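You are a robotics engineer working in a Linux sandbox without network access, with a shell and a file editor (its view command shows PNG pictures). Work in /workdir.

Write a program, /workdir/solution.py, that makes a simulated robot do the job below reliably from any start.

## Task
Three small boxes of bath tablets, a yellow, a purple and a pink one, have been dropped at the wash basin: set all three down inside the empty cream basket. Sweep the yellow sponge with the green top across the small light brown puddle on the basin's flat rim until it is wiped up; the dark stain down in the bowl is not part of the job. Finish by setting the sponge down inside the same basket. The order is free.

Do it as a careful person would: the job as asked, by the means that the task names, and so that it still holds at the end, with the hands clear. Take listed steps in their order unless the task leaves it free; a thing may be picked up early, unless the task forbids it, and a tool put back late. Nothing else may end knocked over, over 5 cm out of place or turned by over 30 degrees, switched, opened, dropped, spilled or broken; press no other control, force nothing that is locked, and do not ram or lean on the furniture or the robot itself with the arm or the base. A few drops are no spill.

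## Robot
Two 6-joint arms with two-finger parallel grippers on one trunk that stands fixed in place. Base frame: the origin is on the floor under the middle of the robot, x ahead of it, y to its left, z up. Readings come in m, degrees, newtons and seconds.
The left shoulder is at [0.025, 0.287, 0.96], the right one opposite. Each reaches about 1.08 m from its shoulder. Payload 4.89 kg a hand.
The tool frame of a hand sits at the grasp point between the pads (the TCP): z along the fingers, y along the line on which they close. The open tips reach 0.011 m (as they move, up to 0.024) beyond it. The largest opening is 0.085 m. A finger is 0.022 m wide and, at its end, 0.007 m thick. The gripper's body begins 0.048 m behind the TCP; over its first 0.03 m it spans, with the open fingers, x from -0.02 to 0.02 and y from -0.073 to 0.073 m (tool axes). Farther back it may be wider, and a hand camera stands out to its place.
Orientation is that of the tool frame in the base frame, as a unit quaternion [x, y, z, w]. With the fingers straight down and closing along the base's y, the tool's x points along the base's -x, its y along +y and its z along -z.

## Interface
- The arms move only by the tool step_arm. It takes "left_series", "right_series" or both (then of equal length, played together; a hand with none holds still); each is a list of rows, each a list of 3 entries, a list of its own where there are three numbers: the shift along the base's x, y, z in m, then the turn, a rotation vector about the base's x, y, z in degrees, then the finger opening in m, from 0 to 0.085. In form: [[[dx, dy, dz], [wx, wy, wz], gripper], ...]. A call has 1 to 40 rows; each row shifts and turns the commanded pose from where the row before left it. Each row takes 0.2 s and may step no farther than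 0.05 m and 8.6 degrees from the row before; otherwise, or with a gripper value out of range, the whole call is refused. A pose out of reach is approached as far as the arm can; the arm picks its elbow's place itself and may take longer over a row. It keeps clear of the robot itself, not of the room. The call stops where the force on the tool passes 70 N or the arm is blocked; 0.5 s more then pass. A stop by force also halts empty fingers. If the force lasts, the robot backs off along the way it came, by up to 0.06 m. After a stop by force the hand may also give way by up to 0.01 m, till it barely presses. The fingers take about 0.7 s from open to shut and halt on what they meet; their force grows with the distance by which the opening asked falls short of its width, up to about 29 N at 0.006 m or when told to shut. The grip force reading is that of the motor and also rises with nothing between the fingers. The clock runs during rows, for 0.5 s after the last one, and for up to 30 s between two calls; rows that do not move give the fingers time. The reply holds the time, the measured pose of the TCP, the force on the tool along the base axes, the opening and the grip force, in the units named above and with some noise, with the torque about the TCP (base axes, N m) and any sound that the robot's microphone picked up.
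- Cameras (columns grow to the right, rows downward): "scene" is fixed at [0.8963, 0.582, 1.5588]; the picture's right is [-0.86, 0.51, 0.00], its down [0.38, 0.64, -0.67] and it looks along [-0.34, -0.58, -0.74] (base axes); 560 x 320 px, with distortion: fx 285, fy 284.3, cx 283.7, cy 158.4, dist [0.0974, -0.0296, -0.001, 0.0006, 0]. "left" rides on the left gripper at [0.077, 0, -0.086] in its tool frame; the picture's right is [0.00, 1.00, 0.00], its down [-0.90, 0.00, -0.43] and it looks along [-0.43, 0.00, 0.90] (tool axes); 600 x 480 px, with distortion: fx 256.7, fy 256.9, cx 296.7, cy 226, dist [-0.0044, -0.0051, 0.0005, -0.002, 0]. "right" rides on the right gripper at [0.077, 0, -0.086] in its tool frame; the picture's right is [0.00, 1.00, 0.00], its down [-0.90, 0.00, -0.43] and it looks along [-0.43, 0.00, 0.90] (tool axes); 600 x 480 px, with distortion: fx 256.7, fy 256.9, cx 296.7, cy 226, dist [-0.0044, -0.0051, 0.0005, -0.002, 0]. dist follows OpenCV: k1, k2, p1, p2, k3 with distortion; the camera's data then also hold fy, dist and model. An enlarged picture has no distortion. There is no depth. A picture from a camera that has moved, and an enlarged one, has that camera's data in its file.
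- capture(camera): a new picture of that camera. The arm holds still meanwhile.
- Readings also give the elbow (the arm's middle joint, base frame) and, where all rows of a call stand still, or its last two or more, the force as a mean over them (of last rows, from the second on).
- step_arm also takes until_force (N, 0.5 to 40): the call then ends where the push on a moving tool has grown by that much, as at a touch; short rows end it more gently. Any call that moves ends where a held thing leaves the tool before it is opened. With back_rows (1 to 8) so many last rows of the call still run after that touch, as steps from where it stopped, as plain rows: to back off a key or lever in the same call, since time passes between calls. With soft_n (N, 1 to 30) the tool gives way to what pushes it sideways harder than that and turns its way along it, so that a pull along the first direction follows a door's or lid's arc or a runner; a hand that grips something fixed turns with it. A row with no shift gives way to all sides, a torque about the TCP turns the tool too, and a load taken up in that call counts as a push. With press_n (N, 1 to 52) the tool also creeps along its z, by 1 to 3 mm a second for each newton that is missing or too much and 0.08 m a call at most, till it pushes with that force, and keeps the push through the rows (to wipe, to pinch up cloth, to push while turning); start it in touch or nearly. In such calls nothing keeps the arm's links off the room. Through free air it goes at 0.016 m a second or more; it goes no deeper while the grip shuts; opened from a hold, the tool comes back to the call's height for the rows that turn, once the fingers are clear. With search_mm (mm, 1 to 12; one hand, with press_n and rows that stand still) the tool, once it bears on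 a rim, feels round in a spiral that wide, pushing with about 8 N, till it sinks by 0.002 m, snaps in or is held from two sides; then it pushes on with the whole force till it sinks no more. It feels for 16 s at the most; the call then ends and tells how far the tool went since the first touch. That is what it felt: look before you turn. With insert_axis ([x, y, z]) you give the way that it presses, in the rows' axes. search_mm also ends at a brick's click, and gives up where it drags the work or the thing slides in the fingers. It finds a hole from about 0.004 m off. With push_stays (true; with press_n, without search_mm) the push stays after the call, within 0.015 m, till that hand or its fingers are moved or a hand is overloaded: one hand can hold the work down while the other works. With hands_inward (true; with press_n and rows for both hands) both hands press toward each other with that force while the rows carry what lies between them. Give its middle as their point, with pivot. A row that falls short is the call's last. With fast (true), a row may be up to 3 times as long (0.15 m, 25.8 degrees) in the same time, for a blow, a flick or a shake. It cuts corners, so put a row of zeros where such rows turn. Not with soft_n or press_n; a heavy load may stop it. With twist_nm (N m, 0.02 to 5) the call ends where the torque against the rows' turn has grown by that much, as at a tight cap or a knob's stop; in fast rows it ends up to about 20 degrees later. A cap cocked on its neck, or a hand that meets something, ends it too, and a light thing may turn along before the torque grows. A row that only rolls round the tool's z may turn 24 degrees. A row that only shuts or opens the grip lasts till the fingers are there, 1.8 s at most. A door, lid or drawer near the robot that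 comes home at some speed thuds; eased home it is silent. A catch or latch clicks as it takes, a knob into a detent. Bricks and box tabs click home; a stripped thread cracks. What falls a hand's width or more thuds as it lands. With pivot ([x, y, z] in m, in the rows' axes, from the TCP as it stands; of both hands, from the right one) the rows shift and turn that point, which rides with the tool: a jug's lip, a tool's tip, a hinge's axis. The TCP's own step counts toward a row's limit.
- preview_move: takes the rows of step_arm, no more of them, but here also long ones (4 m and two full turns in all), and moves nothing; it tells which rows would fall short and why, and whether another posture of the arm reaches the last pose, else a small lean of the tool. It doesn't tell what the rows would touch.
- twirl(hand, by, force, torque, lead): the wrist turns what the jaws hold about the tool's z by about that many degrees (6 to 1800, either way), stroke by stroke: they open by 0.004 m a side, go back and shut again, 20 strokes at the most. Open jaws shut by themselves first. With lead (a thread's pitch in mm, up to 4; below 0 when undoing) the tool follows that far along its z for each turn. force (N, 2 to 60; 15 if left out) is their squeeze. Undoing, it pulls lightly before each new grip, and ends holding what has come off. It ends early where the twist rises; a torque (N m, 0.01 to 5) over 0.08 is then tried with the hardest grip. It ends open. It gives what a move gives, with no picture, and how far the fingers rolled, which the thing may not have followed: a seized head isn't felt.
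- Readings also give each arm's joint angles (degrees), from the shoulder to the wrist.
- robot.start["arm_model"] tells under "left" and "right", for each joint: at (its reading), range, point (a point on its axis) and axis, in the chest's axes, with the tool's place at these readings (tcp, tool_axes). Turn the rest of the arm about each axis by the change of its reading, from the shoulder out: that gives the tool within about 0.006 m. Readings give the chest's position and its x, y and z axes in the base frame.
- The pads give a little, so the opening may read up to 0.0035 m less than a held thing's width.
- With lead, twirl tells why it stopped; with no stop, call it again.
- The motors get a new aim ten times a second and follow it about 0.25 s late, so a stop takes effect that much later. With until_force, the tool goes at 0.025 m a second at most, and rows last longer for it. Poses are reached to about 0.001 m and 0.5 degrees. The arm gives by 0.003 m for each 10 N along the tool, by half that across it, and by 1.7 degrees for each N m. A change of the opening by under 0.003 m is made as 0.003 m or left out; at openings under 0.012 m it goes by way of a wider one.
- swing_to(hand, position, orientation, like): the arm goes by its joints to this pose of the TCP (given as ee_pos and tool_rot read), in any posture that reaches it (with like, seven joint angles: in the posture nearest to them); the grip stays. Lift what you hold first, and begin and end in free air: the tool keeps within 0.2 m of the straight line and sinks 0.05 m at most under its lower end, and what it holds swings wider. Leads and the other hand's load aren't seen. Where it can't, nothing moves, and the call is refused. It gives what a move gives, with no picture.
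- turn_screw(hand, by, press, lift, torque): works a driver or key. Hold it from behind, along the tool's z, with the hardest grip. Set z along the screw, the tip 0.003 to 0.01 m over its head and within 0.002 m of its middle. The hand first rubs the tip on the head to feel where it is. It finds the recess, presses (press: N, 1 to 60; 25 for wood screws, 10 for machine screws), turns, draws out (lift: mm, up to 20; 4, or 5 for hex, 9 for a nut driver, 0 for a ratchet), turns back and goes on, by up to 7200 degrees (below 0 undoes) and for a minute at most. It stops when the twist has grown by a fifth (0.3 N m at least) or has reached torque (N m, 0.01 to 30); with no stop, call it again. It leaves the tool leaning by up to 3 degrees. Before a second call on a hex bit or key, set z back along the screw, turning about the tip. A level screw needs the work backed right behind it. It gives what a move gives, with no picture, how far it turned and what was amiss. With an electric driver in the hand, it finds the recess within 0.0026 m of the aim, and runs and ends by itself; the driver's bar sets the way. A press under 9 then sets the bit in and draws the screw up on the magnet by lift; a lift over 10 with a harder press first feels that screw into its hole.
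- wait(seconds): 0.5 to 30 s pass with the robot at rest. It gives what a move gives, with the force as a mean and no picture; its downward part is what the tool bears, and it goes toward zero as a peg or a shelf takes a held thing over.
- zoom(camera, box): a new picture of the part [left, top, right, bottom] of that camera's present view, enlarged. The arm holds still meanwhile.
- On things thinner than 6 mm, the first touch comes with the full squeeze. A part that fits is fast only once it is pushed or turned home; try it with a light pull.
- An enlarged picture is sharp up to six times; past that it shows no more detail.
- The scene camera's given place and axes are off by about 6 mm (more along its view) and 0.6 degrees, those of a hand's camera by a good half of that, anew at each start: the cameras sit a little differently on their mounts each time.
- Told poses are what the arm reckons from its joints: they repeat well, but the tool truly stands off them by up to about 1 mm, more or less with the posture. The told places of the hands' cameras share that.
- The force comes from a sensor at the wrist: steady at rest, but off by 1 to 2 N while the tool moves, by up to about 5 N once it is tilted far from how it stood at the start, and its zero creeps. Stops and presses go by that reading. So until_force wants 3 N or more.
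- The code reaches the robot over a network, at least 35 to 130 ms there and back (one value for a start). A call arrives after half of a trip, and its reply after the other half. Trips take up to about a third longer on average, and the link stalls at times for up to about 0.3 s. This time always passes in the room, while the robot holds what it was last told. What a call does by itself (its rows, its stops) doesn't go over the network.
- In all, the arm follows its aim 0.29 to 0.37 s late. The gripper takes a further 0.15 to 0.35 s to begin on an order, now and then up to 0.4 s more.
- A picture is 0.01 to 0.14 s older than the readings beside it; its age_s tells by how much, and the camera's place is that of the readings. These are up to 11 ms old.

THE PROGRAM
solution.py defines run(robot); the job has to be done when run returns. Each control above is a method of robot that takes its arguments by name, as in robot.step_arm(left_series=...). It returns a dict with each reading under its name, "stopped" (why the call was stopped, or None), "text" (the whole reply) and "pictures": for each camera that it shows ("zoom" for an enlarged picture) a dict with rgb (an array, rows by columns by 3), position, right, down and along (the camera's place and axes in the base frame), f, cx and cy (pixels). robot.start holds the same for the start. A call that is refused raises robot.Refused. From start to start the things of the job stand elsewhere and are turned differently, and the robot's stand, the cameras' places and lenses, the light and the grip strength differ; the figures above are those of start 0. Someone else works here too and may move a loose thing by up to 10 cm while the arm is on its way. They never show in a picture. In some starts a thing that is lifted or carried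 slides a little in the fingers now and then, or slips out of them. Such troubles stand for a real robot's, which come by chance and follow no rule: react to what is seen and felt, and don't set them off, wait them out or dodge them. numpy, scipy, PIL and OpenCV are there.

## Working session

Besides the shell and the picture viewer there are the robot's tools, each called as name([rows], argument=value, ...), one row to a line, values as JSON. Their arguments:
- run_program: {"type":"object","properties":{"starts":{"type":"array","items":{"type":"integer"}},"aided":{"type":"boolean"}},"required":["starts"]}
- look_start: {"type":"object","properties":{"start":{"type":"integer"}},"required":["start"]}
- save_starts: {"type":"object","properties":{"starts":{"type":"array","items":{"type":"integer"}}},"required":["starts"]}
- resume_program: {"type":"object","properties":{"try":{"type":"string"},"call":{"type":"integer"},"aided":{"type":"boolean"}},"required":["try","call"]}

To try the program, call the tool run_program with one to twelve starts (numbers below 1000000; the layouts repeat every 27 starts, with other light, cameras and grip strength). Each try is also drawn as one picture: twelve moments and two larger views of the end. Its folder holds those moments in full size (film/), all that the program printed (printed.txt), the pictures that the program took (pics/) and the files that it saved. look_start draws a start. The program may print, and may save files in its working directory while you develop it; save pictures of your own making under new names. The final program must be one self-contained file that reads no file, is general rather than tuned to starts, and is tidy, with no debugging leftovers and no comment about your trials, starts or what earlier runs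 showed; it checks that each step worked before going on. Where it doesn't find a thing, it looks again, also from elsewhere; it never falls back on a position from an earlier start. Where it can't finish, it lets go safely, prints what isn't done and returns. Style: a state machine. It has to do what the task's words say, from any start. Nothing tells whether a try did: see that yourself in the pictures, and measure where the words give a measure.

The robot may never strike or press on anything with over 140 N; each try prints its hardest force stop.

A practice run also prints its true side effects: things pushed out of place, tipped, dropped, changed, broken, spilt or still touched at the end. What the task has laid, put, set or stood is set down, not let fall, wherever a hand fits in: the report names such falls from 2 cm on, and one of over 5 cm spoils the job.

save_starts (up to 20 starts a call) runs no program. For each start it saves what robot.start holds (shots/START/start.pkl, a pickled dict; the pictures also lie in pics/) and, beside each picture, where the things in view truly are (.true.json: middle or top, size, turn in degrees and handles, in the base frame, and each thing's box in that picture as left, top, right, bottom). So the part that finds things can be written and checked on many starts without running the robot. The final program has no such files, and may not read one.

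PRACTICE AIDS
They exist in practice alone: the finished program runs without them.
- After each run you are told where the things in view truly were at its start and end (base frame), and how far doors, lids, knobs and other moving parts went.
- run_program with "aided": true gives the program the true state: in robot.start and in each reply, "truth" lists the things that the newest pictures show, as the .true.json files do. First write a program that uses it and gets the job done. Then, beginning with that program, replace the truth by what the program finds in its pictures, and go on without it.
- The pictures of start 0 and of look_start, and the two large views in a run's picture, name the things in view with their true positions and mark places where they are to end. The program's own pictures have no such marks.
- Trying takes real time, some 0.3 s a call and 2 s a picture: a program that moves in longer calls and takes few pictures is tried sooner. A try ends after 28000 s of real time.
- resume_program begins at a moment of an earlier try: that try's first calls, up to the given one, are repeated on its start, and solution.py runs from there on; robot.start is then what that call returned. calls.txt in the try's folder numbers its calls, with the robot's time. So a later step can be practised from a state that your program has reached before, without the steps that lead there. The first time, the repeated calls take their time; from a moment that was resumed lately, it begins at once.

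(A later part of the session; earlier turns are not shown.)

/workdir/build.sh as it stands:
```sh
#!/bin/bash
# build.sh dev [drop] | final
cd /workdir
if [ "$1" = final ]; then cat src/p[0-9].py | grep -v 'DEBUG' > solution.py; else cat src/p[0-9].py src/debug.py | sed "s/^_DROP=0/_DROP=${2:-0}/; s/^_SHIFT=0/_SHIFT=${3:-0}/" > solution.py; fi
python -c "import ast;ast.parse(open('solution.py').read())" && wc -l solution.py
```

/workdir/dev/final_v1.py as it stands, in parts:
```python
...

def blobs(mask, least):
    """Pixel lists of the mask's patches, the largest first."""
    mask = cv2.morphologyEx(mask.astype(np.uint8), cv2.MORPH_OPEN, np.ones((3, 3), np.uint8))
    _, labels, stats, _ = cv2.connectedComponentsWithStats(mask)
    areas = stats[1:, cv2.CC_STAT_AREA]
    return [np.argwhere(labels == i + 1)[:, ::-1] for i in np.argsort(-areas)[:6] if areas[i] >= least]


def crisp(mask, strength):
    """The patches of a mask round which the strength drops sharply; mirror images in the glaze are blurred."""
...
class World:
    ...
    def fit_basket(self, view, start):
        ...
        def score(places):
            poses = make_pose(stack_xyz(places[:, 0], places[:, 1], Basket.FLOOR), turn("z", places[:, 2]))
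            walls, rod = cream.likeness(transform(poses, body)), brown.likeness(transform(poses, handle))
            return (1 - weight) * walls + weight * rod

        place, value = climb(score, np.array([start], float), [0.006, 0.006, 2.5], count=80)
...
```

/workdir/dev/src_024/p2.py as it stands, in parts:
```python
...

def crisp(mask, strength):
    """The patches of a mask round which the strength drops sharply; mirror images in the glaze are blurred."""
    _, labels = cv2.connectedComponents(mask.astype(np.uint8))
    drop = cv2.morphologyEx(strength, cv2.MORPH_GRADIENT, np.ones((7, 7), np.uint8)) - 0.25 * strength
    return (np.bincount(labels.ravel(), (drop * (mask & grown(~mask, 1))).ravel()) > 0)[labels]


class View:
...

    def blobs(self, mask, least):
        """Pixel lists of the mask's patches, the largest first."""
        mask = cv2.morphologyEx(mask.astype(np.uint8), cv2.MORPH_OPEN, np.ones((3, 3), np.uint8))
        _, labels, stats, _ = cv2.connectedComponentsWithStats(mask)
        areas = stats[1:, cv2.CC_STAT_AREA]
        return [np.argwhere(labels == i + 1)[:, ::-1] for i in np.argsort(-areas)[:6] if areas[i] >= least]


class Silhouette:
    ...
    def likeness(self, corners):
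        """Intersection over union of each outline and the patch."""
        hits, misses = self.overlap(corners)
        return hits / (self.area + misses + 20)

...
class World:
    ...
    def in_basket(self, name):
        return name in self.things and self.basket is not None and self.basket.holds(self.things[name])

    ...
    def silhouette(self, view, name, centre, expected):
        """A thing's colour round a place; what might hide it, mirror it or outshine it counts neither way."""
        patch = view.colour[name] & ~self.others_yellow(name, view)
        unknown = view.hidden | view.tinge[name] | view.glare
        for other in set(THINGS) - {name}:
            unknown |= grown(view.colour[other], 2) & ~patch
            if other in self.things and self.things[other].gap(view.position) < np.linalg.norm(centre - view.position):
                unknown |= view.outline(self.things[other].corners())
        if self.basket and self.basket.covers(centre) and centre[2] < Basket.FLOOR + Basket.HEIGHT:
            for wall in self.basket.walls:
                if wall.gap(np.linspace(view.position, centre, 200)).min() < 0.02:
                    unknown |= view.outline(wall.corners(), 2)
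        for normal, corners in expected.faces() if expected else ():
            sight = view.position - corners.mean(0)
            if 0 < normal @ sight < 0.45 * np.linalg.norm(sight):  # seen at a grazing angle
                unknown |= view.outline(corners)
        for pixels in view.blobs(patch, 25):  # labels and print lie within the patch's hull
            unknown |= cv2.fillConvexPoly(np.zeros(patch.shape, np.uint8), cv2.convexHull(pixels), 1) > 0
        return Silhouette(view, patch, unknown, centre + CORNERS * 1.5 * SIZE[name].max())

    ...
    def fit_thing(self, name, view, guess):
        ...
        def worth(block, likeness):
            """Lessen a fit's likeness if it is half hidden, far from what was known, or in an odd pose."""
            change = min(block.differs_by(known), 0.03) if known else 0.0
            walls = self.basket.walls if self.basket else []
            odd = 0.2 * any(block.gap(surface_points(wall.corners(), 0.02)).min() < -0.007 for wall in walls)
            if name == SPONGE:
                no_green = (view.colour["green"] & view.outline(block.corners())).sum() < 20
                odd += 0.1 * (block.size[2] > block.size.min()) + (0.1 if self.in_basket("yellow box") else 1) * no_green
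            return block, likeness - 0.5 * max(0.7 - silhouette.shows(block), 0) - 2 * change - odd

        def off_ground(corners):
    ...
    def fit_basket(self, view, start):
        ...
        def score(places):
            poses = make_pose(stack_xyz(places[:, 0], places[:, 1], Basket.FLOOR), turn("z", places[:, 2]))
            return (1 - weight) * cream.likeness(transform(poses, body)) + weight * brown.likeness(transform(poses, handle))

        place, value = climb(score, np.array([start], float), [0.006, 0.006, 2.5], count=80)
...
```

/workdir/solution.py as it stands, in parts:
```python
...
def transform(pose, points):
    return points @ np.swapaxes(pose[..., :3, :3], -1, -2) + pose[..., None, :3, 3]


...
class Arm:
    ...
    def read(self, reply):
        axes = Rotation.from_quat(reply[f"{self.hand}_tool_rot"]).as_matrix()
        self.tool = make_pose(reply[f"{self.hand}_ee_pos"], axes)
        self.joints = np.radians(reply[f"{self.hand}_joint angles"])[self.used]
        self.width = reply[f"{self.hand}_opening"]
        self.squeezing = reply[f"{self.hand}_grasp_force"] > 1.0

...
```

```bash
cd /workdir && python - <<'EOF'
import re
p='src/p2.py'
s=open(p).read()
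old_m='''
    def blobs(self, mask, least):
        """Pixel lists of the mask's patches, the largest first."""
        mask = cv2.morphologyEx(mask.astype(np.uint8), cv2.MORPH_OPEN, np.ones((3, 3), np.uint8))
        _, labels, stats, _ = cv2.connectedComponentsWithStats(mask)
        areas = stats[1:, cv2.CC_STAT_AREA]
        return [np.argwhere(labels == i + 1)[:, ::-1] for i in np.argsort(-areas)[:6] if areas[i] >= least]
'''
assert s.count(old_m)==1
s=s.replace(old_m,'')
new_f='''def blobs(mask, least):
    """Pixel lists of the mask's patches, the largest first."""
    mask = cv2.morphologyEx(mask.astype(np.uint8), cv2.MORPH_OPEN, np.ones((3, 3), np.uint8))
    _, labels, stats, _ = cv2.connectedComponentsWithStats(mask)
    areas = stats[1:, cv2.CC_STAT_AREA]
    return [np.argwhere(labels == i + 1)[:, ::-1] for i in np.argsort(-areas)[:6] if areas[i] >= least]


'''
assert s.count('def crisp(mask, strength):')==1
s=s.replace('def crisp(mask, strength):',new_f+'def crisp(mask, strength):')
s=s.replace('view.blobs(','blobs(')
s=s.replace('trials','samples')
old='''            return (1 - weight) * cream.likeness(transform(poses, body)) + weight * brown.likeness(transform(poses, handle))
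'''
assert s.count(old)==1
s=s.replace(old,'''            walls, rod = cream.likeness(transform(poses, body)), brown.likeness(transform(poses, handle))
            return (1 - weight) * walls + weight * rod
''')
old='''                odd += 0.1 * (block.size[2] > block.size.min()) + (0.1 if self.in_basket("yellow box") else 1) * no_green
'''
assert s.count(old)==1
s=s.replace(old,'''                odd += 0.1 * (block.size[2] > block.size.min())
                odd += no_green * (0.1 if self.in_basket("yellow box") else 1)
''')
open(p,'w').write(s)
EOF
grep -n "blobs" src/*.py | head -20
./build.sh final && awk 'length>120' solution.py | wc -l && diff dev/final_v2.py solution.py | head -80; python -m pyflakes solution.py 2>&1 | head; grep -n -i -E "trial|start [0-9]|debug|earlier|truth|open\(" solution.py | head
```

```text
src/p2.py:9:def blobs(mask, least):
src/p2.py:292:        for pixels in blobs(patch, 25):  # labels and print lie within the patch's hull
src/p2.py:300:        for pixels in blobs(view.colour[name] & ~self.others_yellow(name, view), 25):
src/p2.py:398:        for pixels in blobs(view.colour["handle"], 60):
src/p2.py:431:        patches = blobs(wet & seen, 10)
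1490 solution.py
0
260a261,268
> def blobs(mask, least):
>     """Pixel lists of the mask's patches, the largest first."""
>     mask = cv2.morphologyEx(mask.astype(np.uint8), cv2.MORPH_OPEN, np.ones((3, 3), np.uint8))
>     _, labels, stats, _ = cv2.connectedComponentsWithStats(mask)
>     areas = stats[1:, cv2.CC_STAT_AREA]
>     return [np.argwhere(labels == i + 1)[:, ::-1] for i in np.argsort(-areas)[:6] if areas[i] >= least]
> 
> 
384,390d391
<     def blobs(self, mask, least):
<         """Pixel lists of the mask's patches, the largest first."""
<         mask = cv2.morphologyEx(mask.astype(np.uint8), cv2.MORPH_OPEN, np.ones((3, 3), np.uint8))
<         _, labels, stats, _ = cv2.connectedComponentsWithStats(mask)
<         areas = stats[1:, cv2.CC_STAT_AREA]
<         return [np.argwhere(labels == i + 1)[:, ::-1] for i in np.argsort(-areas)[:6] if areas[i] >= least]
< 
459,460c460,461
<         trials = a + 0.5 * random.random((count, 1)) * (b - c) + scale * random.normal(size=a.shape) * spread
<         rows, values = np.vstack([rows, trials]), np.concatenate([values, score(trials)])
---
>         samples = a + 0.5 * random.random((count, 1)) * (b - c) + scale * random.normal(size=a.shape) * spread
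>         rows, values = np.vstack([rows, samples]), np.concatenate([values, score(samples)])
540c541
<         for pixels in view.blobs(patch, 25):  # labels and print lie within the patch's hull
---
>         for pixels in blobs(patch, 25):  # labels and print lie within the patch's hull
548c549
<         for pixels in view.blobs(view.colour[name] & ~self.others_yellow(name, view), 25):
---
>         for pixels in blobs(view.colour[name] & ~self.others_yellow(name, view), 25):
572c573,574
<                 odd += 0.1 * (block.size[2] > block.size.min()) + (0.1 if self.in_basket("yellow box") else 1) * no_green
---
>                 odd += 0.1 * (block.size[2] > block.size.min())
>                 odd += no_green * (0.1 if self.in_basket("yellow box") else 1)
633c635,636
<             return (1 - weight) * cream.likeness(transform(poses, body)) + weight * brown.likeness(transform(poses, handle))
---
>             walls, rod = cream.likeness(transform(poses, body)), brown.likeness(transform(poses, handle))
>             return (1 - weight) * walls + weight * rod
641c644
<         for pixels in view.blobs(view.colour["handle"], 60):
---
>         for pixels in blobs(view.colour["handle"], 60):
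674c677
<         patches = view.blobs(wet & seen, 10)
---
>         patches = blobs(wet & seen, 10)
python3.13: No module named pyflakes
```

run_program(starts=[1028,1030,1032,1033,1034,1035,1036,1037,1038,1039,1040,1041], aided=false)

```text
start 1028: the program ran to its end; ended at 320 s after 126 calls; force stops 0; side effects: none; picture: runs/025_start1028/film.png
truly, at the start (base frame, m): yuzu bath tablet box middle [0.821, 0.043, 0.673], turned -149.0 degrees; soap basket top [0.775, 0.355, 0.793], turned -84.0 degrees; lavender bath tablet box middle [0.691, -0.035, 0.673], turned -164.0 degrees; blossom bath tablet box middle [0.85, -0.118, 0.673], turned 180.0 degrees; sponge middle [0.75, -0.37, 0.806]; hand towel middle [0.623, -0.47, 1.028], its own corners [[0.677, -0.441, 0.791], [0.555, -0.466, 0.771], [0.555, -0.475, 0.836], [0.686, -0.483, 0.842]], 5% lying open; toothbrush middle [0.851, -0.375, 0.885], turned 10.0 degrees; rinsing cup middle [0.795, -0.455, 0.833], turned -90.0 degrees; soap basket middle [0.771, 0.355, 0.833], turned -84.0 degrees
truly, at the end (base frame, m): yuzu bath tablet box middle [0.83, 0.367, 0.824]; soap basket top [0.775, 0.355, 0.793], turned -84.0 degrees; lavender bath tablet box middle [0.827, 0.403, 0.824]; blossom bath tablet box middle [0.833, 0.332, 0.824]; sponge middle [0.725, 0.35, 0.81], turned 97.0 degrees; hand towel middle [0.623, -0.47, 1.028], its own corners [[0.677, -0.441, 0.791], [0.555, -0.466, 0.771], [0.555, -0.475, 0.836], [0.686, -0.483, 0.842]], 5% lying open; soap basket middle [0.771, 0.355, 0.833], turned -84.0 degrees; washer power button middle [0.424, 0.592, 0.98], slid to -0.0 (shut 0.0, open 0.003); toothbrush middle [0.851, -0.375, 0.885], turned 10.0 degrees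; rinsing cup middle [0.795, -0.455, 0.833], turned -90.0 degrees; tissue box middle [0.601, 0.682, 1.038], turned -76.0 degrees; mirror heater switch middle [1.003, 0.228, 1.179], turned to -10.0 degrees (shut -10.0, open 10.0); washer start button middle [0.424, 0.652, 0.98], slid to -0.0 (shut 0.0, open 0.003); mirror light switch middle [1.003, 0.228, 1.214], turned to -10.0 degrees (shut -10.0, open 10.0); flat tray middle [0.601, 0.687, 1.043], turned -76.0 degrees; white toothbrush stand middle [0.85, -0.372, 0.812], turned -80.0 degrees
truly, parts that move: mirror heater switch turns from -10 (shut) to 10 (open) degrees: -10 at the start, -10 to -10 on the way, -10 at the end; mirror light switch turns from -10 (shut) to 10 (open) degrees: -10 at the start, -10 to -10 on the way, -10 at the end; drain knob slides from 0 (shut) to 24 (open) mm: -0 at the start, -0 to -0 on the way, -0 at the end; pop-up plug slides from 0 (shut) to 12 (open) mm: 12 at the start, 12 to 12 on the way, 12 at the end; left vanity door turns from 0 (shut) to 100 (open) degrees: 0 at the start, 0 to 0 on the way, 0 at the end; right vanity door turns from 0 (shut) to 86 (open) degrees: 0 at the start, 0 to 0 on the way, 0 at the end; basin tap turns from 0 (shut) to 28 (open) degrees: -0 at the start, -0 to -0 on the way, -0 at the end; washer power button slides from 0 (shut) to 3 (open) mm: -0 at the start, -0 to -0 on the way, -0 at the end
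Done: the rim is dry and all lies in the basket.

start 1030: the program ran to its end; ended at 319 s after 125 calls; force stops 0; side effects: none; picture: runs/025_start1030/film.png
truly, at the start (base frame, m): yuzu bath tablet box middle [0.832, -0.095, 0.673], turned -123.0 degrees; soap basket top [0.775, 0.255, 0.793], turned -84.0 degrees; lavender bath tablet box middle [0.729, -0.112, 0.673], turned 153.0 degrees; blossom bath tablet box middle [0.796, -0.238, 0.673], turned -28.0 degrees; sponge middle [0.75, -0.47, 0.806]; hand towel middle [0.623, -0.57, 1.028], its own corners [[0.677, -0.541, 0.791], [0.555, -0.566, 0.771], [0.555, -0.575, 0.836], [0.686, -0.583, 0.842]], 5% lying open; soap basket middle [0.771, 0.255, 0.833], turned -84.0 degrees; washer power button middle [0.424, 0.492, 0.98], slid to -0.0 (shut 0.0, open 0.003)
truly, at the end (base frame, m): yuzu bath tablet box middle [0.83, 0.266, 0.824]; soap basket top [0.775, 0.255, 0.793], turned -84.0 degrees; lavender bath tablet box middle [0.826, 0.301, 0.824]; blossom bath tablet box middle [0.835, 0.233, 0.824]; sponge middle [0.725, 0.247, 0.81], turned 94.0 degrees; hand towel middle [0.623, -0.57, 1.028], its own corners [[0.677, -0.541, 0.791], [0.555, -0.566, 0.771], [0.555, -0.575, 0.836], [0.686, -0.583, 0.842]], 5% lying open; soap basket middle [0.771, 0.255, 0.833], turned -84.0 degrees; washer power button middle [0.424, 0.492, 0.98], slid to -0.0 (shut 0.0, open 0.003); toothbrush middle [0.851, -0.475, 0.885], turned 10.0 degrees; rinsing cup middle [0.795, -0.555, 0.833], turned -90.0 degrees; tissue box middle [0.601, 0.582, 1.038], turned -76.0 degrees; mirror heater switch middle [1.003, 0.128, 1.179], turned to -10.0 degrees (shut -10.0, open 10.0); washer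 start button middle [0.424, 0.552, 0.98], slid to -0.0 (shut 0.0, open 0.003); mirror light switch middle [1.003, 0.128, 1.214], turned to -10.0 degrees (shut -10.0, open 10.0); flat tray middle [0.601, 0.587, 1.043], turned -76.0 degrees; white toothbrush stand middle [0.85, -0.472, 0.812], turned -80.0 degrees
truly, parts that move: washer power button slides from 0 (shut) to 3 (open) mm: -0 at the start, -0 to -0 on the way, -0 at the end; mirror heater switch turns from -10 (shut) to 10 (open) degrees: -10 at the start, -10 to -10 on the way, -10 at the end; mirror light switch turns from -10 (shut) to 10 (open) degrees: -10 at the start, -10 to -10 on the way, -10 at the end; skin milk flip cap turns from 0 (shut) to 150 (open) degrees: -0 at the start, -0 to -0 on the way, -0 at the end; drain knob slides from 0 (shut) to 24 (open) mm: -0 at the start, -0 to -0 on the way, -0 at the end; pop-up plug slides from 0 (shut) to 12 (open) mm: 12 at the start, 12 to 12 on the way, 12 at the end; right vanity door turns from 0 (shut) to 86 (open) degrees: 0 at the start, 0 to 0 on the way, 0 at the end; basin tap turns from 0 (shut) to 28 (open) degrees: -0 at the start, -0 to -0 on the way, -0 at the end
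Done: the rim is dry and all lies in the basket.

start 1032: the program ran to its end; ended at 323 s after 124 calls; force stops 0; side effects: none; picture: runs/025_start1032/film.png
truly, at the start (base frame, m): yuzu bath tablet box middle [0.833, 0.063, 0.673], turned -138.0 degrees; soap basket top [0.775, 0.305, 0.793], turned -84.0 degrees; lavender bath tablet box middle [0.706, -0.062, 0.673], turned -2.0 degrees; blossom bath tablet box middle [0.778, -0.178, 0.673], turned 128.0 degrees; sponge middle [0.75, -0.42, 0.806]; hand towel middle [0.623, -0.521, 1.028], its own corners [[0.677, -0.491, 0.791], [0.555, -0.516, 0.771], [0.555, -0.525, 0.836], [0.686, -0.533, 0.842]], 5% lying open; soap basket middle [0.771, 0.304, 0.833], turned -84.0 degrees
truly, at the end (base frame, m): yuzu bath tablet box middle [0.832, 0.281, 0.824]; soap basket top [0.775, 0.305, 0.793], turned -84.0 degrees; lavender bath tablet box middle [0.824, 0.351, 0.824]; blossom bath tablet box middle [0.827, 0.32, 0.824]; sponge middle [0.723, 0.298, 0.81]; hand towel middle [0.623, -0.521, 1.028], its own corners [[0.677, -0.491, 0.791], [0.555, -0.516, 0.771], [0.555, -0.525, 0.836], [0.686, -0.533, 0.842]], 5% lying open; soap basket middle [0.771, 0.304, 0.833], turned -84.0 degrees; toothbrush middle [0.851, -0.426, 0.885], turned 10.0 degrees; rinsing cup middle [0.795, -0.505, 0.833], turned -90.0 degrees; tissue box middle [0.601, 0.632, 1.038], turned -76.0 degrees; mirror heater switch middle [1.003, 0.178, 1.179], turned to -10.0 degrees (shut -10.0, open 10.0); flat tray middle [0.602, 0.637, 1.043], turned -76.0 degrees; white toothbrush stand middle [0.85, -0.422, 0.812], turned -80.0 degrees; toothbrush middle [0.911, -0.355, 0.875], turned -90.0 degrees
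truly, parts that move: mirror heater switch turns from -10 (shut) to 10 (open) degrees: -10 at the start, -10 to -10 on the way, -10 at the end; drain knob slides from 0 (shut) to 24 (open) mm: -0 at the start, -0 to -0 on the way, -0 at the end; pop-up plug slides from 0 (shut) to 12 (open) mm: 12 at the start, 12 to 12 on the way, 12 at the end; left vanity door turns from 0 (shut) to 100 (open) degrees: 0 at the start, 0 to 0 on the way, 0 at the end; right vanity door turns from 0 (shut) to 86 (open) degrees: 0 at the start, 0 to 0 on the way, 0 at the end; basin tap turns from 0 (shut) to 28 (open) degrees: -0 at the start, -0 to -0 on the way, -0 at the end; small vanity drawer slides from 0 (shut) to 336 (open) mm: 0 at the start, 0 to 0 on the way, 0 at the end
Done: the rim is dry and all lies in the basket.

start 1033: the program ran to its end; ended at 372 s after 140 calls; force stops 0; side effects: none; picture: runs/025_start1033/film.png
truly, at the start (base frame, m): yuzu bath tablet box middle [0.807, -0.026, 0.673], turned 159.0 degrees; soap basket top [0.775, 0.305, 0.793], turned -84.0 degrees; lavender bath tablet box middle [0.72, -0.061, 0.673], turned -101.0 degrees; blossom bath tablet box middle [0.864, -0.19, 0.673], turned 107.0 degrees; sponge middle [0.75, -0.42, 0.806]; hand towel middle [0.623, -0.52, 1.028], its own corners [[0.677, -0.491, 0.791], [0.555, -0.516, 0.771], [0.555, -0.525, 0.836], [0.686, -0.533, 0.842]], 5% lying open; soap basket middle [0.771, 0.305, 0.833], turned -84.0 degrees; mirror heater switch middle [1.003, 0.178, 1.179], turned to -10.0 degrees (shut -10.0, open 10.0); mirror light switch middle [1.003, 0.178, 1.214], turned to -10.0 degrees (shut -10.0, open 10.0); washer power button middle [0.424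, 0.542, 0.98], slid to -0.0 (shut 0.0, open 0.003); tissue box middle [0.601, 0.632, 1.038], turned -76.0 degrees; toothbrush middle [0.851, -0.425, 0.885], turned 10.0 degrees; rinsing cup middle [0.795, -0.505, 0.833], turned -90.0 degrees; flat tray middle [0.601, 0.637, 1.043], turned -76.0 degrees
truly, at the end (base frame, m): yuzu bath tablet box middle [0.826, 0.351, 0.824]; soap basket top [0.775, 0.305, 0.793], turned -84.0 degrees; lavender bath tablet box middle [0.83, 0.314, 0.824]; blossom bath tablet box middle [0.834, 0.281, 0.824]; sponge middle [0.725, 0.298, 0.81], turned 96.0 degrees; hand towel middle [0.623, -0.52, 1.028], its own corners [[0.677, -0.491, 0.791], [0.555, -0.516, 0.771], [0.555, -0.525, 0.836], [0.686, -0.533, 0.842]], 5% lying open; soap basket middle [0.771, 0.305, 0.833], turned -84.0 degrees; washer power button middle [0.424, 0.542, 0.98], slid to -0.0 (shut 0.0, open 0.003); toothbrush middle [0.851, -0.425, 0.885], turned 10.0 degrees; rinsing cup middle [0.795, -0.505, 0.833], turned -90.0 degrees; tissue box middle [0.601, 0.632, 1.038], turned -76.0 degrees; mirror heater switch middle [1.003, 0.178, 1.179], turned to -10.0 degrees (shut -10.0, open 10.0); mirror light switch middle [1.003, 0.178, 1.214], turned to -10.0 degrees (shut -10.0, open 10.0); washer start button middle [0.424, 0.602, 0.98], slid to -0.0 (shut 0.0, open 0.003); white toothbrush stand middle [0.85, -0.422, 0.812], turned -80.0 degrees; toothbrush middle [0.911, -0.355, 0.875], turned -90.0 degrees
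truly, parts that move: mirror heater switch turns from -10 (shut) to 10 (open) degrees: -10 at the start, -10 to -10 on the way, -10 at the end; mirror light switch turns from -10 (shut) to 10 (open) degrees: -10 at the start, -10 to -10 on the way, -10 at the end; washer power button slides from 0 (shut) to 3 (open) mm: -0 at the start, -0 to -0 on the way, -0 at the end; baby oil flip cap turns from 0 (shut) to 150 (open) degrees: -0 at the start, -0 to -0 on the way, -0 at the end; skin milk flip cap turns from 0 (shut) to 150 (open) degrees: -0 at the start, -0 to -0 on the way, -0 at the end; drain knob slides from 0 (shut) to 24 (open) mm: -0 at the start, -0 to -0 on the way, -0 at the end; pop-up plug slides from 0 (shut) to 12 (open) mm: 12 at the start, 12 to 12 on the way, 12 at the end; left vanity door turns from 0 (shut) to 100 (open) degrees: 0 at the start, 0 to 0 on the way, 0 at the end
grasp, pink box: it is not in the hand
Done: the rim is dry and all lies in the basket.

start 1034: the program ran to its end; ended at 317 s after 114 calls; force stops 0; side effects: none; picture: runs/025_start1034/film.png
truly, at the start (base frame, m): yuzu bath tablet box middle [0.793, -0.114, 0.673], turned -47.0 degrees; soap basket top [0.775, 0.255, 0.793], turned -84.0 degrees; lavender bath tablet box middle [0.685, -0.129, 0.673], turned -91.0 degrees; blossom bath tablet box middle [0.781, -0.234, 0.673], turned -135.0 degrees; sponge middle [0.75, -0.47, 0.806]; hand towel middle [0.623, -0.57, 1.028], its own corners [[0.677, -0.541, 0.791], [0.555, -0.566, 0.771], [0.555, -0.575, 0.836], [0.686, -0.583, 0.842]], 5% lying open; toothbrush middle [0.851, -0.475, 0.885], turned 10.0 degrees; rinsing cup middle [0.795, -0.555, 0.833], turned -90.0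 degrees
truly, at the end (base frame, m): yuzu bath tablet box middle [0.825, 0.3, 0.824]; soap basket top [0.775, 0.255, 0.793], turned -84.0 degrees; lavender bath tablet box middle [0.83, 0.263, 0.824]; blossom bath tablet box middle [0.833, 0.231, 0.824]; sponge middle [0.724, 0.248, 0.81], turned 97.0 degrees; hand towel middle [0.623, -0.57, 1.028], its own corners [[0.677, -0.541, 0.791], [0.555, -0.566, 0.771], [0.555, -0.575, 0.836], [0.686, -0.583, 0.842]], 5% lying open; soap basket middle [0.771, 0.255, 0.833], turned -84.0 degrees; toothbrush middle [0.851, -0.475, 0.885], turned 10.0 degrees; rinsing cup middle [0.795, -0.555, 0.833], turned -90.0 degrees; tissue box middle [0.601, 0.582, 1.038], turned -76.0 degrees; mirror heater switch middle [1.003, 0.128, 1.179], turned to -10.0 degrees (shut -10.0, open 10.0); flat tray middle [0.601, 0.587, 1.043], turned -76.0 degrees; mirror light switch middle [1.003, 0.128, 1.214], turned to -10.0 degrees (shut -10.0, open 10.0); white toothbrush stand middle [0.85, -0.472, 0.812], turned -80.0 degrees; toothbrush middle [0.911, -0.405, 0.875], turned -90.0 degrees
truly, parts that move: mirror heater switch turns from -10 (shut) to 10 (open) degrees: -10 at the start, -10 to -10 on the way, -10 at the end; mirror light switch turns from -10 (shut) to 10 (open) degrees: -10 at the start, -10 to -10 on the way, -10 at the end; drain knob slides from 0 (shut) to 24 (open) mm: -0 at the start, -0 to -0 on the way, -0 at the end; pop-up plug slides from 0 (shut) to 12 (open) mm: 12 at the start, 12 to 12 on the way, 12 at the end; left vanity door turns from 0 (shut) to 100 (open) degrees: 0 at the start, 0 to 0 on the way, 0 at the end; right vanity door turns from 0 (shut) to 86 (open) degrees: 0 at the start, 0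 to 0 on the way, 0 at the end; basin tap turns from 0 (shut) to 28 (open) degrees: -0 at the start, -0 to -0 on the way, -0 at the end
Done: the rim is dry and all lies in the basket.

start 1035: the program ran to its end; ended at 342 s after 133 calls; force stops 0; side effects: none; picture: runs/025_start1035/film.png
truly, at the start (base frame, m): yuzu bath tablet box middle [0.796, 0.008, 0.673], turned -97.0 degrees; soap basket top [0.775, 0.255, 0.793], turned -84.0 degrees; lavender bath tablet box middle [0.689, -0.13, 0.673], turned 170.0 degrees; blossom bath tablet box middle [0.789, -0.173, 0.673], turned -40.0 degrees; sponge middle [0.75, -0.47, 0.806]; hand towel middle [0.623, -0.57, 1.028], its own corners [[0.677, -0.541, 0.791], [0.555, -0.566, 0.771], [0.555, -0.575, 0.836], [0.686, -0.583, 0.842]], 5% lying open; soap basket middle [0.771, 0.255, 0.833], turned -84.0 degrees; washer power button middle [0.424, 0.492, 0.98], slid to -0.0 (shut 0.0, open 0.003)
truly, at the end (base frame, m): yuzu bath tablet box middle [0.832, 0.259, 0.824]; soap basket top [0.775, 0.255, 0.793], turned -84.0 degrees; lavender bath tablet box middle [0.826, 0.3, 0.824]; blossom bath tablet box middle [0.834, 0.229, 0.824]; sponge middle [0.724, 0.247, 0.81], turned 98.0 degrees; hand towel middle [0.623, -0.57, 1.028], its own corners [[0.677, -0.541, 0.791], [0.555, -0.566, 0.771], [0.555, -0.575, 0.836], [0.686, -0.583, 0.842]], 5% lying open; soap basket middle [0.771, 0.255, 0.833], turned -84.0 degrees; washer power button middle [0.424, 0.492, 0.98], slid to -0.0 (shut 0.0, open 0.003); toothbrush middle [0.851, -0.475, 0.885], turned 10.0 degrees; rinsing cup middle [0.795, -0.555, 0.833], turned -90.0 degrees; mirror heater switch middle [1.003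, 0.128, 1.179], turned to -10.0 degrees (shut -10.0, open 10.0); tissue box middle [0.601, 0.582, 1.038], turned -76.0 degrees; mirror light switch middle [1.003, 0.128, 1.214], turned to -10.0 degrees (shut -10.0, open 10.0); white toothbrush stand middle [0.85, -0.472, 0.812], turned -80.0 degrees; washer start button middle [0.424, 0.552, 0.98], slid to -0.0 (shut 0.0, open 0.003); toothbrush middle [0.911, -0.405, 0.875], turned -90.0 degrees
truly, parts that move: washer power button slides from 0 (shut) to 3 (open) mm: -0 at the start, -0 to -0 on the way, -0 at the end; mirror heater switch turns from -10 (shut) to 10 (open) degrees: -10 at the start, -10 to -10 on the way, -10 at the end; mirror light switch turns from -10 (shut) to 10 (open) degrees: -10 at the start, -10 to -10 on the way, -10 at the end; drain knob slides from 0 (shut) to 24 (open) mm: -0 at the start, -0 to -0 on the way, -0 at the end; pop-up plug slides from 0 (shut) to 12 (open) mm: 12 at the start, 12 to 12 on the way, 12 at the end; left vanity door turns from 0 (shut) to 100 (open) degrees: 0 at the start, 0 to 0 on the way, 0 at the end; right vanity door turns from 0 (shut) to 86 (open) degrees: 0 at the start, 0 to 0 on the way, 0 at the end; small vanity drawer slides from 0 (shut) to 336 (open) mm: 0 at the start, 0 to 0 on the way, 0 at the end
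Done: the rim is dry and all lies in the basket.

start 1036: the program ran to its end; ended at 314 s after 112 calls; force stops 0; side effects: none; picture: runs/025_start1036/film.png
truly, at the start (base frame, m): yuzu bath tablet box middle [0.799, -0.01, 0.673], turned -44.0 degrees; soap basket top [0.775, 0.355, 0.793], turned -84.0 degrees; lavender bath tablet box middle [0.67, -0.049, 0.673], turned -104.0 degrees; blossom bath tablet box middle [0.834, -0.131, 0.673], turned -120.0 degrees; sponge middle [0.75, -0.37, 0.806]; hand towel middle [0.623, -0.471, 1.028], its own corners [[0.677, -0.441, 0.791], [0.555, -0.466, 0.771], [0.555, -0.475, 0.836], [0.686, -0.483, 0.842]], 5% lying open; toothbrush middle [0.851, -0.376, 0.885], turned 10.0 degrees; soap basket middle [0.771, 0.354, 0.833], turned -84.0 degrees; rinsing cup middle [0.795, -0.455, 0.833], turned -90.0 degrees; toothpaste tube middle [0.875, -0.418, 0.867], turned -100.0 degrees; white toothbrush stand middle [0.85, -0.372, 0.812], turned -80.0 degrees; toothbrush middle [0.911, -0.305, 0.875], turned -90.0 degrees; toothbrush middle [0.913, -0.335, 0.875], turned -30.0 degrees
truly, at the end (base frame, m): yuzu bath tablet box middle [0.826, 0.401, 0.824]; soap basket top [0.775, 0.355, 0.793], turned -84.0 degrees; lavender bath tablet box middle [0.829, 0.365, 0.824]; blossom bath tablet box middle [0.832, 0.333, 0.824]; sponge middle [0.723, 0.348, 0.81], turned 95.0 degrees; hand towel middle [0.623, -0.471, 1.028], its own corners [[0.677, -0.441, 0.791], [0.555, -0.466, 0.771], [0.555, -0.475, 0.836], [0.686, -0.483, 0.842]], 5% lying open; soap basket middle [0.771, 0.354, 0.833], turned -84.0 degrees; toothbrush middle [0.851, -0.376, 0.885], turned 10.0 degrees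; rinsing cup middle [0.795, -0.455, 0.833], turned -90.0 degrees; tissue box middle [0.601, 0.682, 1.038], turned -76.0 degrees; mirror heater switch middle [1.003, 0.228, 1.179], turned to -10.0 degrees (shut -10.0, open 10.0); flat tray middle [0.602, 0.687, 1.043], turned -76.0 degrees; mirror light switch middle [1.003, 0.228, 1.214], turned to -10.0 degrees (shut -10.0, open 10.0); white toothbrush stand middle [0.85, -0.372, 0.812], turned -80.0 degrees; toothbrush middle [0.911, -0.305, 0.875], turned -90.0 degrees
truly, parts that move: mirror heater switch turns from -10 (shut) to 10 (open) degrees: -10 at the start, -10 to -10 on the way, -10 at the end; mirror light switch turns from -10 (shut) to 10 (open) degrees: -10 at the start, -10 to -10 on the way, -10 at the end; drain knob slides from 0 (shut) to 24 (open) mm: -0 at the start, -0 to -0 on the way, -0 at the end; pop-up plug slides from 0 (shut) to 12 (open) mm: 12 at the start, 12 to 12 on the way, 12 at the end; basin tap turns from 0 (shut) to 28 (open) degrees: -0 at the start, -0 to -0 on the way, -0 at the end; right vanity door turns from 0 (shut) to 86 (open) degrees: 0 at the start, 0 to 0 on the way, 0 at the end
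Done: the rim is dry and all lies in the basket.

start 1037: the program ran to its end; ended at 290 s after 107 calls; force stops 0; side effects: none; picture: runs/025_start1037/film.png
truly, at the start (base frame, m): yuzu bath tablet box middle [0.811, -0.06, 0.673], turned 61.0 degrees; soap basket top [0.775, 0.305, 0.793], turned -84.0 degrees; lavender bath tablet box middle [0.675, -0.116, 0.673], turned -57.0 degrees; blossom bath tablet box middle [0.82, -0.171, 0.673], turned 9.0 degrees; sponge middle [0.75, -0.42, 0.806]; hand towel middle [0.623, -0.52, 1.028], its own corners [[0.677, -0.491, 0.791], [0.555, -0.516, 0.771], [0.555, -0.525, 0.836], [0.686, -0.533, 0.842]], 5% lying open; soap basket middle [0.771, 0.305, 0.833], turned -84.0 degrees; toothbrush middle [0.851, -0.425, 0.885], turned 10.0 degrees; rinsing cup middle [0.795, -0.505, 0.833], turned -90.0 degrees
truly, at the end (base frame, m): yuzu bath tablet box middle [0.831, 0.315, 0.824]; soap basket top [0.775, 0.305, 0.793], turned -84.0 degrees; lavender bath tablet box middle [0.827, 0.348, 0.824]; blossom bath tablet box middle [0.835, 0.28, 0.824]; sponge middle [0.726, 0.299, 0.81], turned 97.0 degrees; hand towel middle [0.623, -0.52, 1.028], its own corners [[0.677, -0.491, 0.791], [0.555, -0.516, 0.771], [0.555, -0.525, 0.836], [0.686, -0.533, 0.842]], 5% lying open; soap basket middle [0.771, 0.305, 0.833], turned -84.0 degrees; toothbrush middle [0.851, -0.425, 0.885], turned 10.0 degrees; rinsing cup middle [0.795, -0.505, 0.833], turned -90.0 degrees; mirror heater switch middle [1.003, 0.178, 1.179], turned to -10.0 degrees (shut -10.0, open 10.0); tissue box middle [0.601, 0.632, 1.038], turned -76.0 degrees; mirror light switch middle [1.003, 0.178, 1.214], turned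 to -10.0 degrees (shut -10.0, open 10.0); white toothbrush stand middle [0.85, -0.422, 0.812], turned -80.0 degrees; toothbrush middle [0.911, -0.355, 0.875], turned -90.0 degrees; toothbrush middle [0.913, -0.385, 0.875], turned -30.0 degrees; flat tray middle [0.601, 0.637, 1.043], turned -76.0 degrees
truly, parts that move: mirror heater switch turns from -10 (shut) to 10 (open) degrees: -10 at the start, -10 to -10 on the way, -10 at the end; mirror light switch turns from -10 (shut) to 10 (open) degrees: -10 at the start, -10 to -10 on the way, -10 at the end; drain knob slides from 0 (shut) to 24 (open) mm: -0 at the start, -0 to -0 on the way, -0 at the end; pop-up plug slides from 0 (shut) to 12 (open) mm: 12 at the start, 12 to 12 on the way, 12 at the end; left vanity door turns from 0 (shut) to 100 (open) degrees: 0 at the start, 0 to 0 on the way, 0 at the end; right vanity door turns from 0 (shut) to 86 (open) degrees: 0 at the start, 0 to 0 on the way, 0 at the end; basin tap turns from 0 (shut) to 28 (open) degrees: -0 at the start, -0 to -0 on the way, -0 at the end
Done: the rim is dry and all lies in the basket.

start 1038: the program ran to its end; ended at 335 s after 129 calls; force stops 0; side effects: none; picture: runs/025_start1038/film.png
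truly, at the start (base frame, m): yuzu bath tablet box middle [0.773, 0.055, 0.673], turned 98.0 degrees; soap basket top [0.775, 0.305, 0.793], turned -84.0 degrees; lavender bath tablet box middle [0.673, -0.072, 0.673], turned 92.0 degrees; blossom bath tablet box middle [0.82, -0.136, 0.673], turned -168.0 degrees; sponge middle [0.75, -0.42, 0.806]; hand towel middle [0.623, -0.521, 1.028], its own corners [[0.677, -0.491, 0.791], [0.555, -0.516, 0.771], [0.555, -0.525, 0.836], [0.686, -0.533, 0.842]], 5% lying open; soap basket middle [0.771, 0.304, 0.833], turned -84.0 degrees
truly, at the end (base frame, m): yuzu bath tablet box middle [0.833, 0.281, 0.824]; soap basket top [0.775, 0.305, 0.793], turned -84.0 degrees; lavender bath tablet box middle [0.827, 0.353, 0.824]; blossom bath tablet box middle [0.831, 0.316, 0.824]; sponge middle [0.724, 0.302, 0.81]; hand towel middle [0.623, -0.521, 1.028], its own corners [[0.677, -0.491, 0.791], [0.555, -0.516, 0.771], [0.555, -0.525, 0.836], [0.686, -0.533, 0.842]], 5% lying open; soap basket middle [0.771, 0.304, 0.833], turned -84.0 degrees; washer power button middle [0.424, 0.542, 0.98], slid to -0.0 (shut 0.0, open 0.003); toothbrush middle [0.851, -0.426, 0.885], turned 10.0 degrees; rinsing cup middle [0.795, -0.505, 0.833], turned -90.0 degrees; tissue box middle [0.601, 0.632, 1.038], turned -76.0 degrees; mirror heater switch middle [1.003, 0.178, 1.179], turned to -10.0 degrees (shut -10.0, open 10.0); washer start button middle [0.424, 0.602, 0.98], slid to -0.0 (shut 0.0, open 0.003); flat tray middle [0.602, 0.637, 1.043], turned -76.0 degrees; mirror light switch middle [1.003, 0.178, 1.214], turned to -10.0 degrees (shut -10.0, open 10.0); white toothbrush stand middle [0.85, -0.422, 0.812], turned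 -80.0 degrees
truly, parts that move: mirror heater switch turns from -10 (shut) to 10 (open) degrees: -10 at the start, -10 to -10 on the way, -10 at the end; mirror light switch turns from -10 (shut) to 10 (open) degrees: -10 at the start, -10 to -10 on the way, -10 at the end; skin milk flip cap turns from 0 (shut) to 150 (open) degrees: -0 at the start, -0 to -0 on the way, -0 at the end; drain knob slides from 0 (shut) to 24 (open) mm: -0 at the start, -0 to -0 on the way, -0 at the end; pop-up plug slides from 0 (shut) to 12 (open) mm: 12 at the start, 12 to 12 on the way, 12 at the end; right vanity door turns from 0 (shut) to 86 (open) degrees: 0 at the start, 0 to 0 on the way, 0 at the end; basin tap turns from 0 (shut) to 28 (open) degrees: -0 at the start, -0 to -0 on the way, -0 at the end; washer power button slides from 0 (shut) to 3 (open) mm: -0 at the start, -0 to -0 on the way, -0 at the end
grasp, yellow box: the left arm was stopped: stopped in row 9 (left hand): the held thing left the tool; the commanded pose is now the measured one
Done: the rim is dry and all lies in the basket.

start 1039: the program ran to its end; ended at 288 s after 113 calls; force stops 0; side effects: none; picture: runs/025_start1039/film.png
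truly, at the start (base frame, m): yuzu bath tablet box middle [0.798, 0.132, 0.673], turned 32.0 degrees; soap basket top [0.775, 0.355, 0.793], turned -84.0 degrees; lavender bath tablet box middle [0.705, -0.026, 0.673], turned 86.0 degrees; blossom bath tablet box middle [0.861, -0.07, 0.673], turned -148.0 degrees; sponge middle [0.75, -0.37, 0.806]; hand towel middle [0.623, -0.471, 1.028], its own corners [[0.677, -0.441, 0.791], [0.555, -0.466, 0.771], [0.555, -0.475, 0.836], [0.686, -0.483, 0.842]], 5% lying open; toothbrush middle [0.851, -0.376, 0.885], turned 10.0 degrees; soap basket middle [0.771, 0.354, 0.833], turned -84.0 degrees; toothbrush middle [0.911, -0.305, 0.875], turned -90.0 degrees; toothbrush middle [0.913, -0.335, 0.875], turned -30.0 degrees; rinsing cup middle [0.795, -0.455, 0.833], turned -90.0 degrees; white toothbrush stand middle [0.85, -0.372, 0.812], turned -80.0 degrees; toothpaste tube middle [0.875, -0.418, 0.867], turned -100.0 degrees; mirror heater switch middle [1.003, 0.228, 1.179], turned to -10.0 degrees (shut -10.0, open 10.0); mirror light switch middle [1.003, 0.228, 1.214], turned to -10.0 degrees (shut -10.0, open 10.0); clear toothbrush stand middle [0.915, -0.318, 0.82], turned -90.0 degrees
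truly, at the end (base frame, m): yuzu bath tablet box middle [0.825, 0.399, 0.824]; soap basket top [0.775, 0.355, 0.793], turned -84.0 degrees; lavender bath tablet box middle [0.829, 0.364, 0.824]; blossom bath tablet box middle [0.832, 0.333, 0.824]; sponge middle [0.723, 0.35, 0.81]; hand towel middle [0.623, -0.471, 1.028], its own corners [[0.677, -0.441, 0.791], [0.555, -0.466, 0.771], [0.555, -0.475, 0.836], [0.686, -0.483, 0.842]], 5% lying open; soap basket middle [0.771, 0.354, 0.833], turned -84.0 degrees; washer power button middle [0.424, 0.592, 0.98], slid to -0.0 (shut 0.0, open 0.003); toothbrush middle [0.851, -0.376, 0.885], turned 10.0 degrees; rinsing cup middle [0.795, -0.455, 0.833], turned -90.0 degrees; tissue box middle [0.601, 0.682, 1.038], turned -76.0 degrees; mirror heater switch middle [1.003, 0.228, 1.179], turned to -10.0 degrees (shut -10.0, open 10.0); washer start button middle [0.424, 0.652, 0.98], slid to -0.0 (shut 0.0, open 0.003); flat tray middle [0.602, 0.687, 1.043], turned -76.0 degrees; mirror light switch middle [1.003, 0.228, 1.214], turned to -10.0 degrees (shut -10.0, open 10.0); white toothbrush stand middle [0.85, -0.372, 0.812], turned -80.0 degrees
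truly, parts that move: mirror heater switch turns from -10 (shut) to 10 (open) degrees: -10 at the start, -10 to -10 on the way, -10 at the end; mirror light switch turns from -10 (shut) to 10 (open) degrees: -10 at the start, -10 to -10 on the way, -10 at the end; washer power button slides from 0 (shut) to 3 (open) mm: -0 at the start, -0 to -0 on the way, -0 at the end; face lotion flip cap turns from 0 (shut) to 150 (open) degrees: -0 at the start, -0 to -0 on the way, -0 at the end; drain knob slides from 0 (shut) to 24 (open) mm: -0 at the start, -0 to -0 on the way, -0 at the end; pop-up plug slides from 0 (shut) to 12 (open) mm: 12 at the start, 12 to 12 on the way, 12 at the end; left vanity door turns from 0 (shut) to 100 (open) degrees: 0 at the start, 0 to 0 on the way, 0 at the end; small vanity drawer slides from 0 (shut) to 336 (open) mm: 0 at the start, 0 to 0 on the way, 0 at the end
Done: the rim is dry and all lies in the basket.

start 1040: the program ran to its end; ended at 278 s after 113 calls; force stops 0; side effects: none; picture: runs/025_start1040/film.png
truly, at the start (base frame, m): yuzu bath tablet box middle [0.777, 0.088, 0.673], turned -33.0 degrees; soap basket top [0.775, 0.305, 0.793], turned -84.0 degrees; lavender bath tablet box middle [0.709, -0.101, 0.673], turned 139.0 degrees; blossom bath tablet box middle [0.83, -0.137, 0.673], turned -123.0 degrees; sponge middle [0.75, -0.42, 0.806]; hand towel middle [0.623, -0.521, 1.028], its own corners [[0.677, -0.491, 0.791], [0.555, -0.516, 0.771], [0.555, -0.525, 0.836], [0.686, -0.533, 0.842]], 5% lying open; soap basket middle [0.771, 0.304, 0.833], turned -84.0 degrees; toothbrush middle [0.851, -0.426, 0.885], turned 10.0 degrees; rinsing cup middle [0.795, -0.505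, 0.833], turned -90.0 degrees; washer power button middle [0.424, 0.542, 0.98], slid to -0.0 (shut 0.0, open 0.003)
truly, at the end (base frame, m): yuzu bath tablet box middle [0.824, 0.35, 0.824]; soap basket top [0.775, 0.305, 0.793], turned -84.0 degrees; lavender bath tablet box middle [0.828, 0.313, 0.824]; blossom bath tablet box middle [0.832, 0.279, 0.824]; sponge middle [0.723, 0.297, 0.81], turned 95.0 degrees; hand towel middle [0.623, -0.521, 1.028], its own corners [[0.677, -0.491, 0.791], [0.555, -0.516, 0.771], [0.555, -0.525, 0.836], [0.686, -0.533, 0.842]], 5% lying open; soap basket middle [0.771, 0.304, 0.833], turned -84.0 degrees; washer power button middle [0.424, 0.542, 0.98], slid to -0.0 (shut 0.0, open 0.003); toothbrush middle [0.851, -0.426, 0.885], turned 10.0 degrees; rinsing cup middle [0.795, -0.505, 0.833], turned -90.0 degrees; tissue box middle [0.601, 0.632, 1.038], turned -76.0 degrees; washer start button middle [0.424, 0.602, 0.98], slid to -0.0 (shut 0.0, open 0.003); white toothbrush stand middle [0.85, -0.422, 0.812], turned -80.0 degrees; flat tray middle [0.602, 0.637, 1.043], turned -76.0 degrees; toothbrush middle [0.911, -0.355, 0.875], turned -90.0 degrees
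truly, parts that move: washer power button slides from 0 (shut) to 3 (open) mm: -0 at the start, -0 to -0 on the way, -0 at the end; baby oil flip cap turns from 0 (shut) to 150 (open) degrees: -0 at the start, -0 to -0 on the way, -0 at the end; skin milk flip cap turns from 0 (shut) to 150 (open) degrees: -0 at the start, -0 to -0 on the way, -0 at the end; pop-up plug slides from 0 (shut) to 12 (open) mm: 12 at the start, 12 to 12 on the way, 12 at the end; basin tap turns from 0 (shut) to 28 (open) degrees: -0 at the start, -0 to -0 on the way, -0 at the end; drain knob slides from 0 (shut) to 24 (open) mm: -0 at the start, -0 to -0 on the way, -0 at the end; right vanity door turns from 0 (shut) to 86 (open) degrees: 0 at the start, 0 to 0 on the way, 0 at the end; washer start button slides from 0 (shut) to 3 (open) mm: -0 at the start, -0 to -0 on the way, -0 at the end
Done: the rim is dry and all lies in the basket.

start 1041: the program ran to its end; ended at 306 s after 126 calls; force stops 0; side effects: none; picture: runs/025_start1041/film.png
truly, at the start (base frame, m): yuzu bath tablet box middle [0.82, -0.022, 0.673], turned -164.0 degrees; soap basket top [0.775, 0.255, 0.793], turned -84.0 degrees; lavender bath tablet box middle [0.701, -0.1, 0.673], turned -63.0 degrees; blossom bath tablet box middle [0.804, -0.185, 0.673], turned -80.0 degrees; sponge middle [0.75, -0.47, 0.806]; hand towel middle [0.623, -0.57, 1.028], its own corners [[0.677, -0.541, 0.791], [0.555, -0.566, 0.771], [0.555, -0.575, 0.836], [0.686, -0.583, 0.842]], 5% lying open; soap basket middle [0.771, 0.255, 0.833], turned -84.0 degrees; toothbrush middle [0.851, -0.475, 0.885], turned 10.0 degrees; rinsing cup middle [0.795, -0.555, 0.833], turned -90.0 degrees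; washer power button middle [0.424, 0.492, 0.98], slid to -0.0 (shut 0.0, open 0.003); toothpaste tube middle [0.875, -0.518, 0.867], turned -100.0 degrees
truly, at the end (base frame, m): yuzu bath tablet box middle [0.832, 0.228, 0.824]; soap basket top [0.775, 0.255, 0.793], turned -84.0 degrees; lavender bath tablet box middle [0.824, 0.298, 0.824]; blossom bath tablet box middle [0.829, 0.262, 0.824]; sponge middle [0.723, 0.246, 0.81]; hand towel middle [0.623, -0.57, 1.028], its own corners [[0.677, -0.541, 0.791], [0.555, -0.566, 0.771], [0.555, -0.575, 0.836], [0.686, -0.583, 0.842]], 5% lying open; soap basket middle [0.771, 0.255, 0.833], turned -84.0 degrees; washer power button middle [0.424, 0.492, 0.98], slid to -0.0 (shut 0.0, open 0.003); toothbrush middle [0.851, -0.475, 0.885], turned 10.0 degrees; rinsing cup middle [0.795, -0.555, 0.833], turned -90.0 degrees; tissue box middle [0.601, 0.582, 1.038], turned -76.0 degrees; washer start button middle [0.424, 0.552, 0.98], slid to -0.0 (shut 0.0, open 0.003); white toothbrush stand middle [0.85, -0.472, 0.812], turned -80.0 degrees; toothbrush middle [0.911, -0.405, 0.875], turned -90.0 degrees; flat tray middle [0.601, 0.587, 1.043], turned -76.0 degrees
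truly, parts that move: washer power button slides from 0 (shut) to 3 (open) mm: -0 at the start, -0 to -0 on the way, -0 at the end; baby oil flip cap turns from 0 (shut) to 150 (open) degrees: -0 at the start, -0 to -0 on the way, -0 at the end; skin milk flip cap turns from 0 (shut) to 150 (open) degrees: -0 at the start, -0 to -0 on the way, -0 at the end; pop-up plug slides from 0 (shut) to 12 (open) mm: 12 at the start, 12 to 12 on the way, 12 at the end; basin tap turns from 0 (shut) to 28 (open) degrees: -0 at the start, -0 to -0 on the way, -0 at the end; right vanity door turns from 0 (shut) to 86 (open) degrees: 0 at the start, 0 to 0 on the way, 0 at the end; washer start button slides from 0 (shut) to 3 (open) mm: -0 at the start, -0 to -0 on the way, -0 at the end
Done: the rim is dry and all lies in the basket.
```

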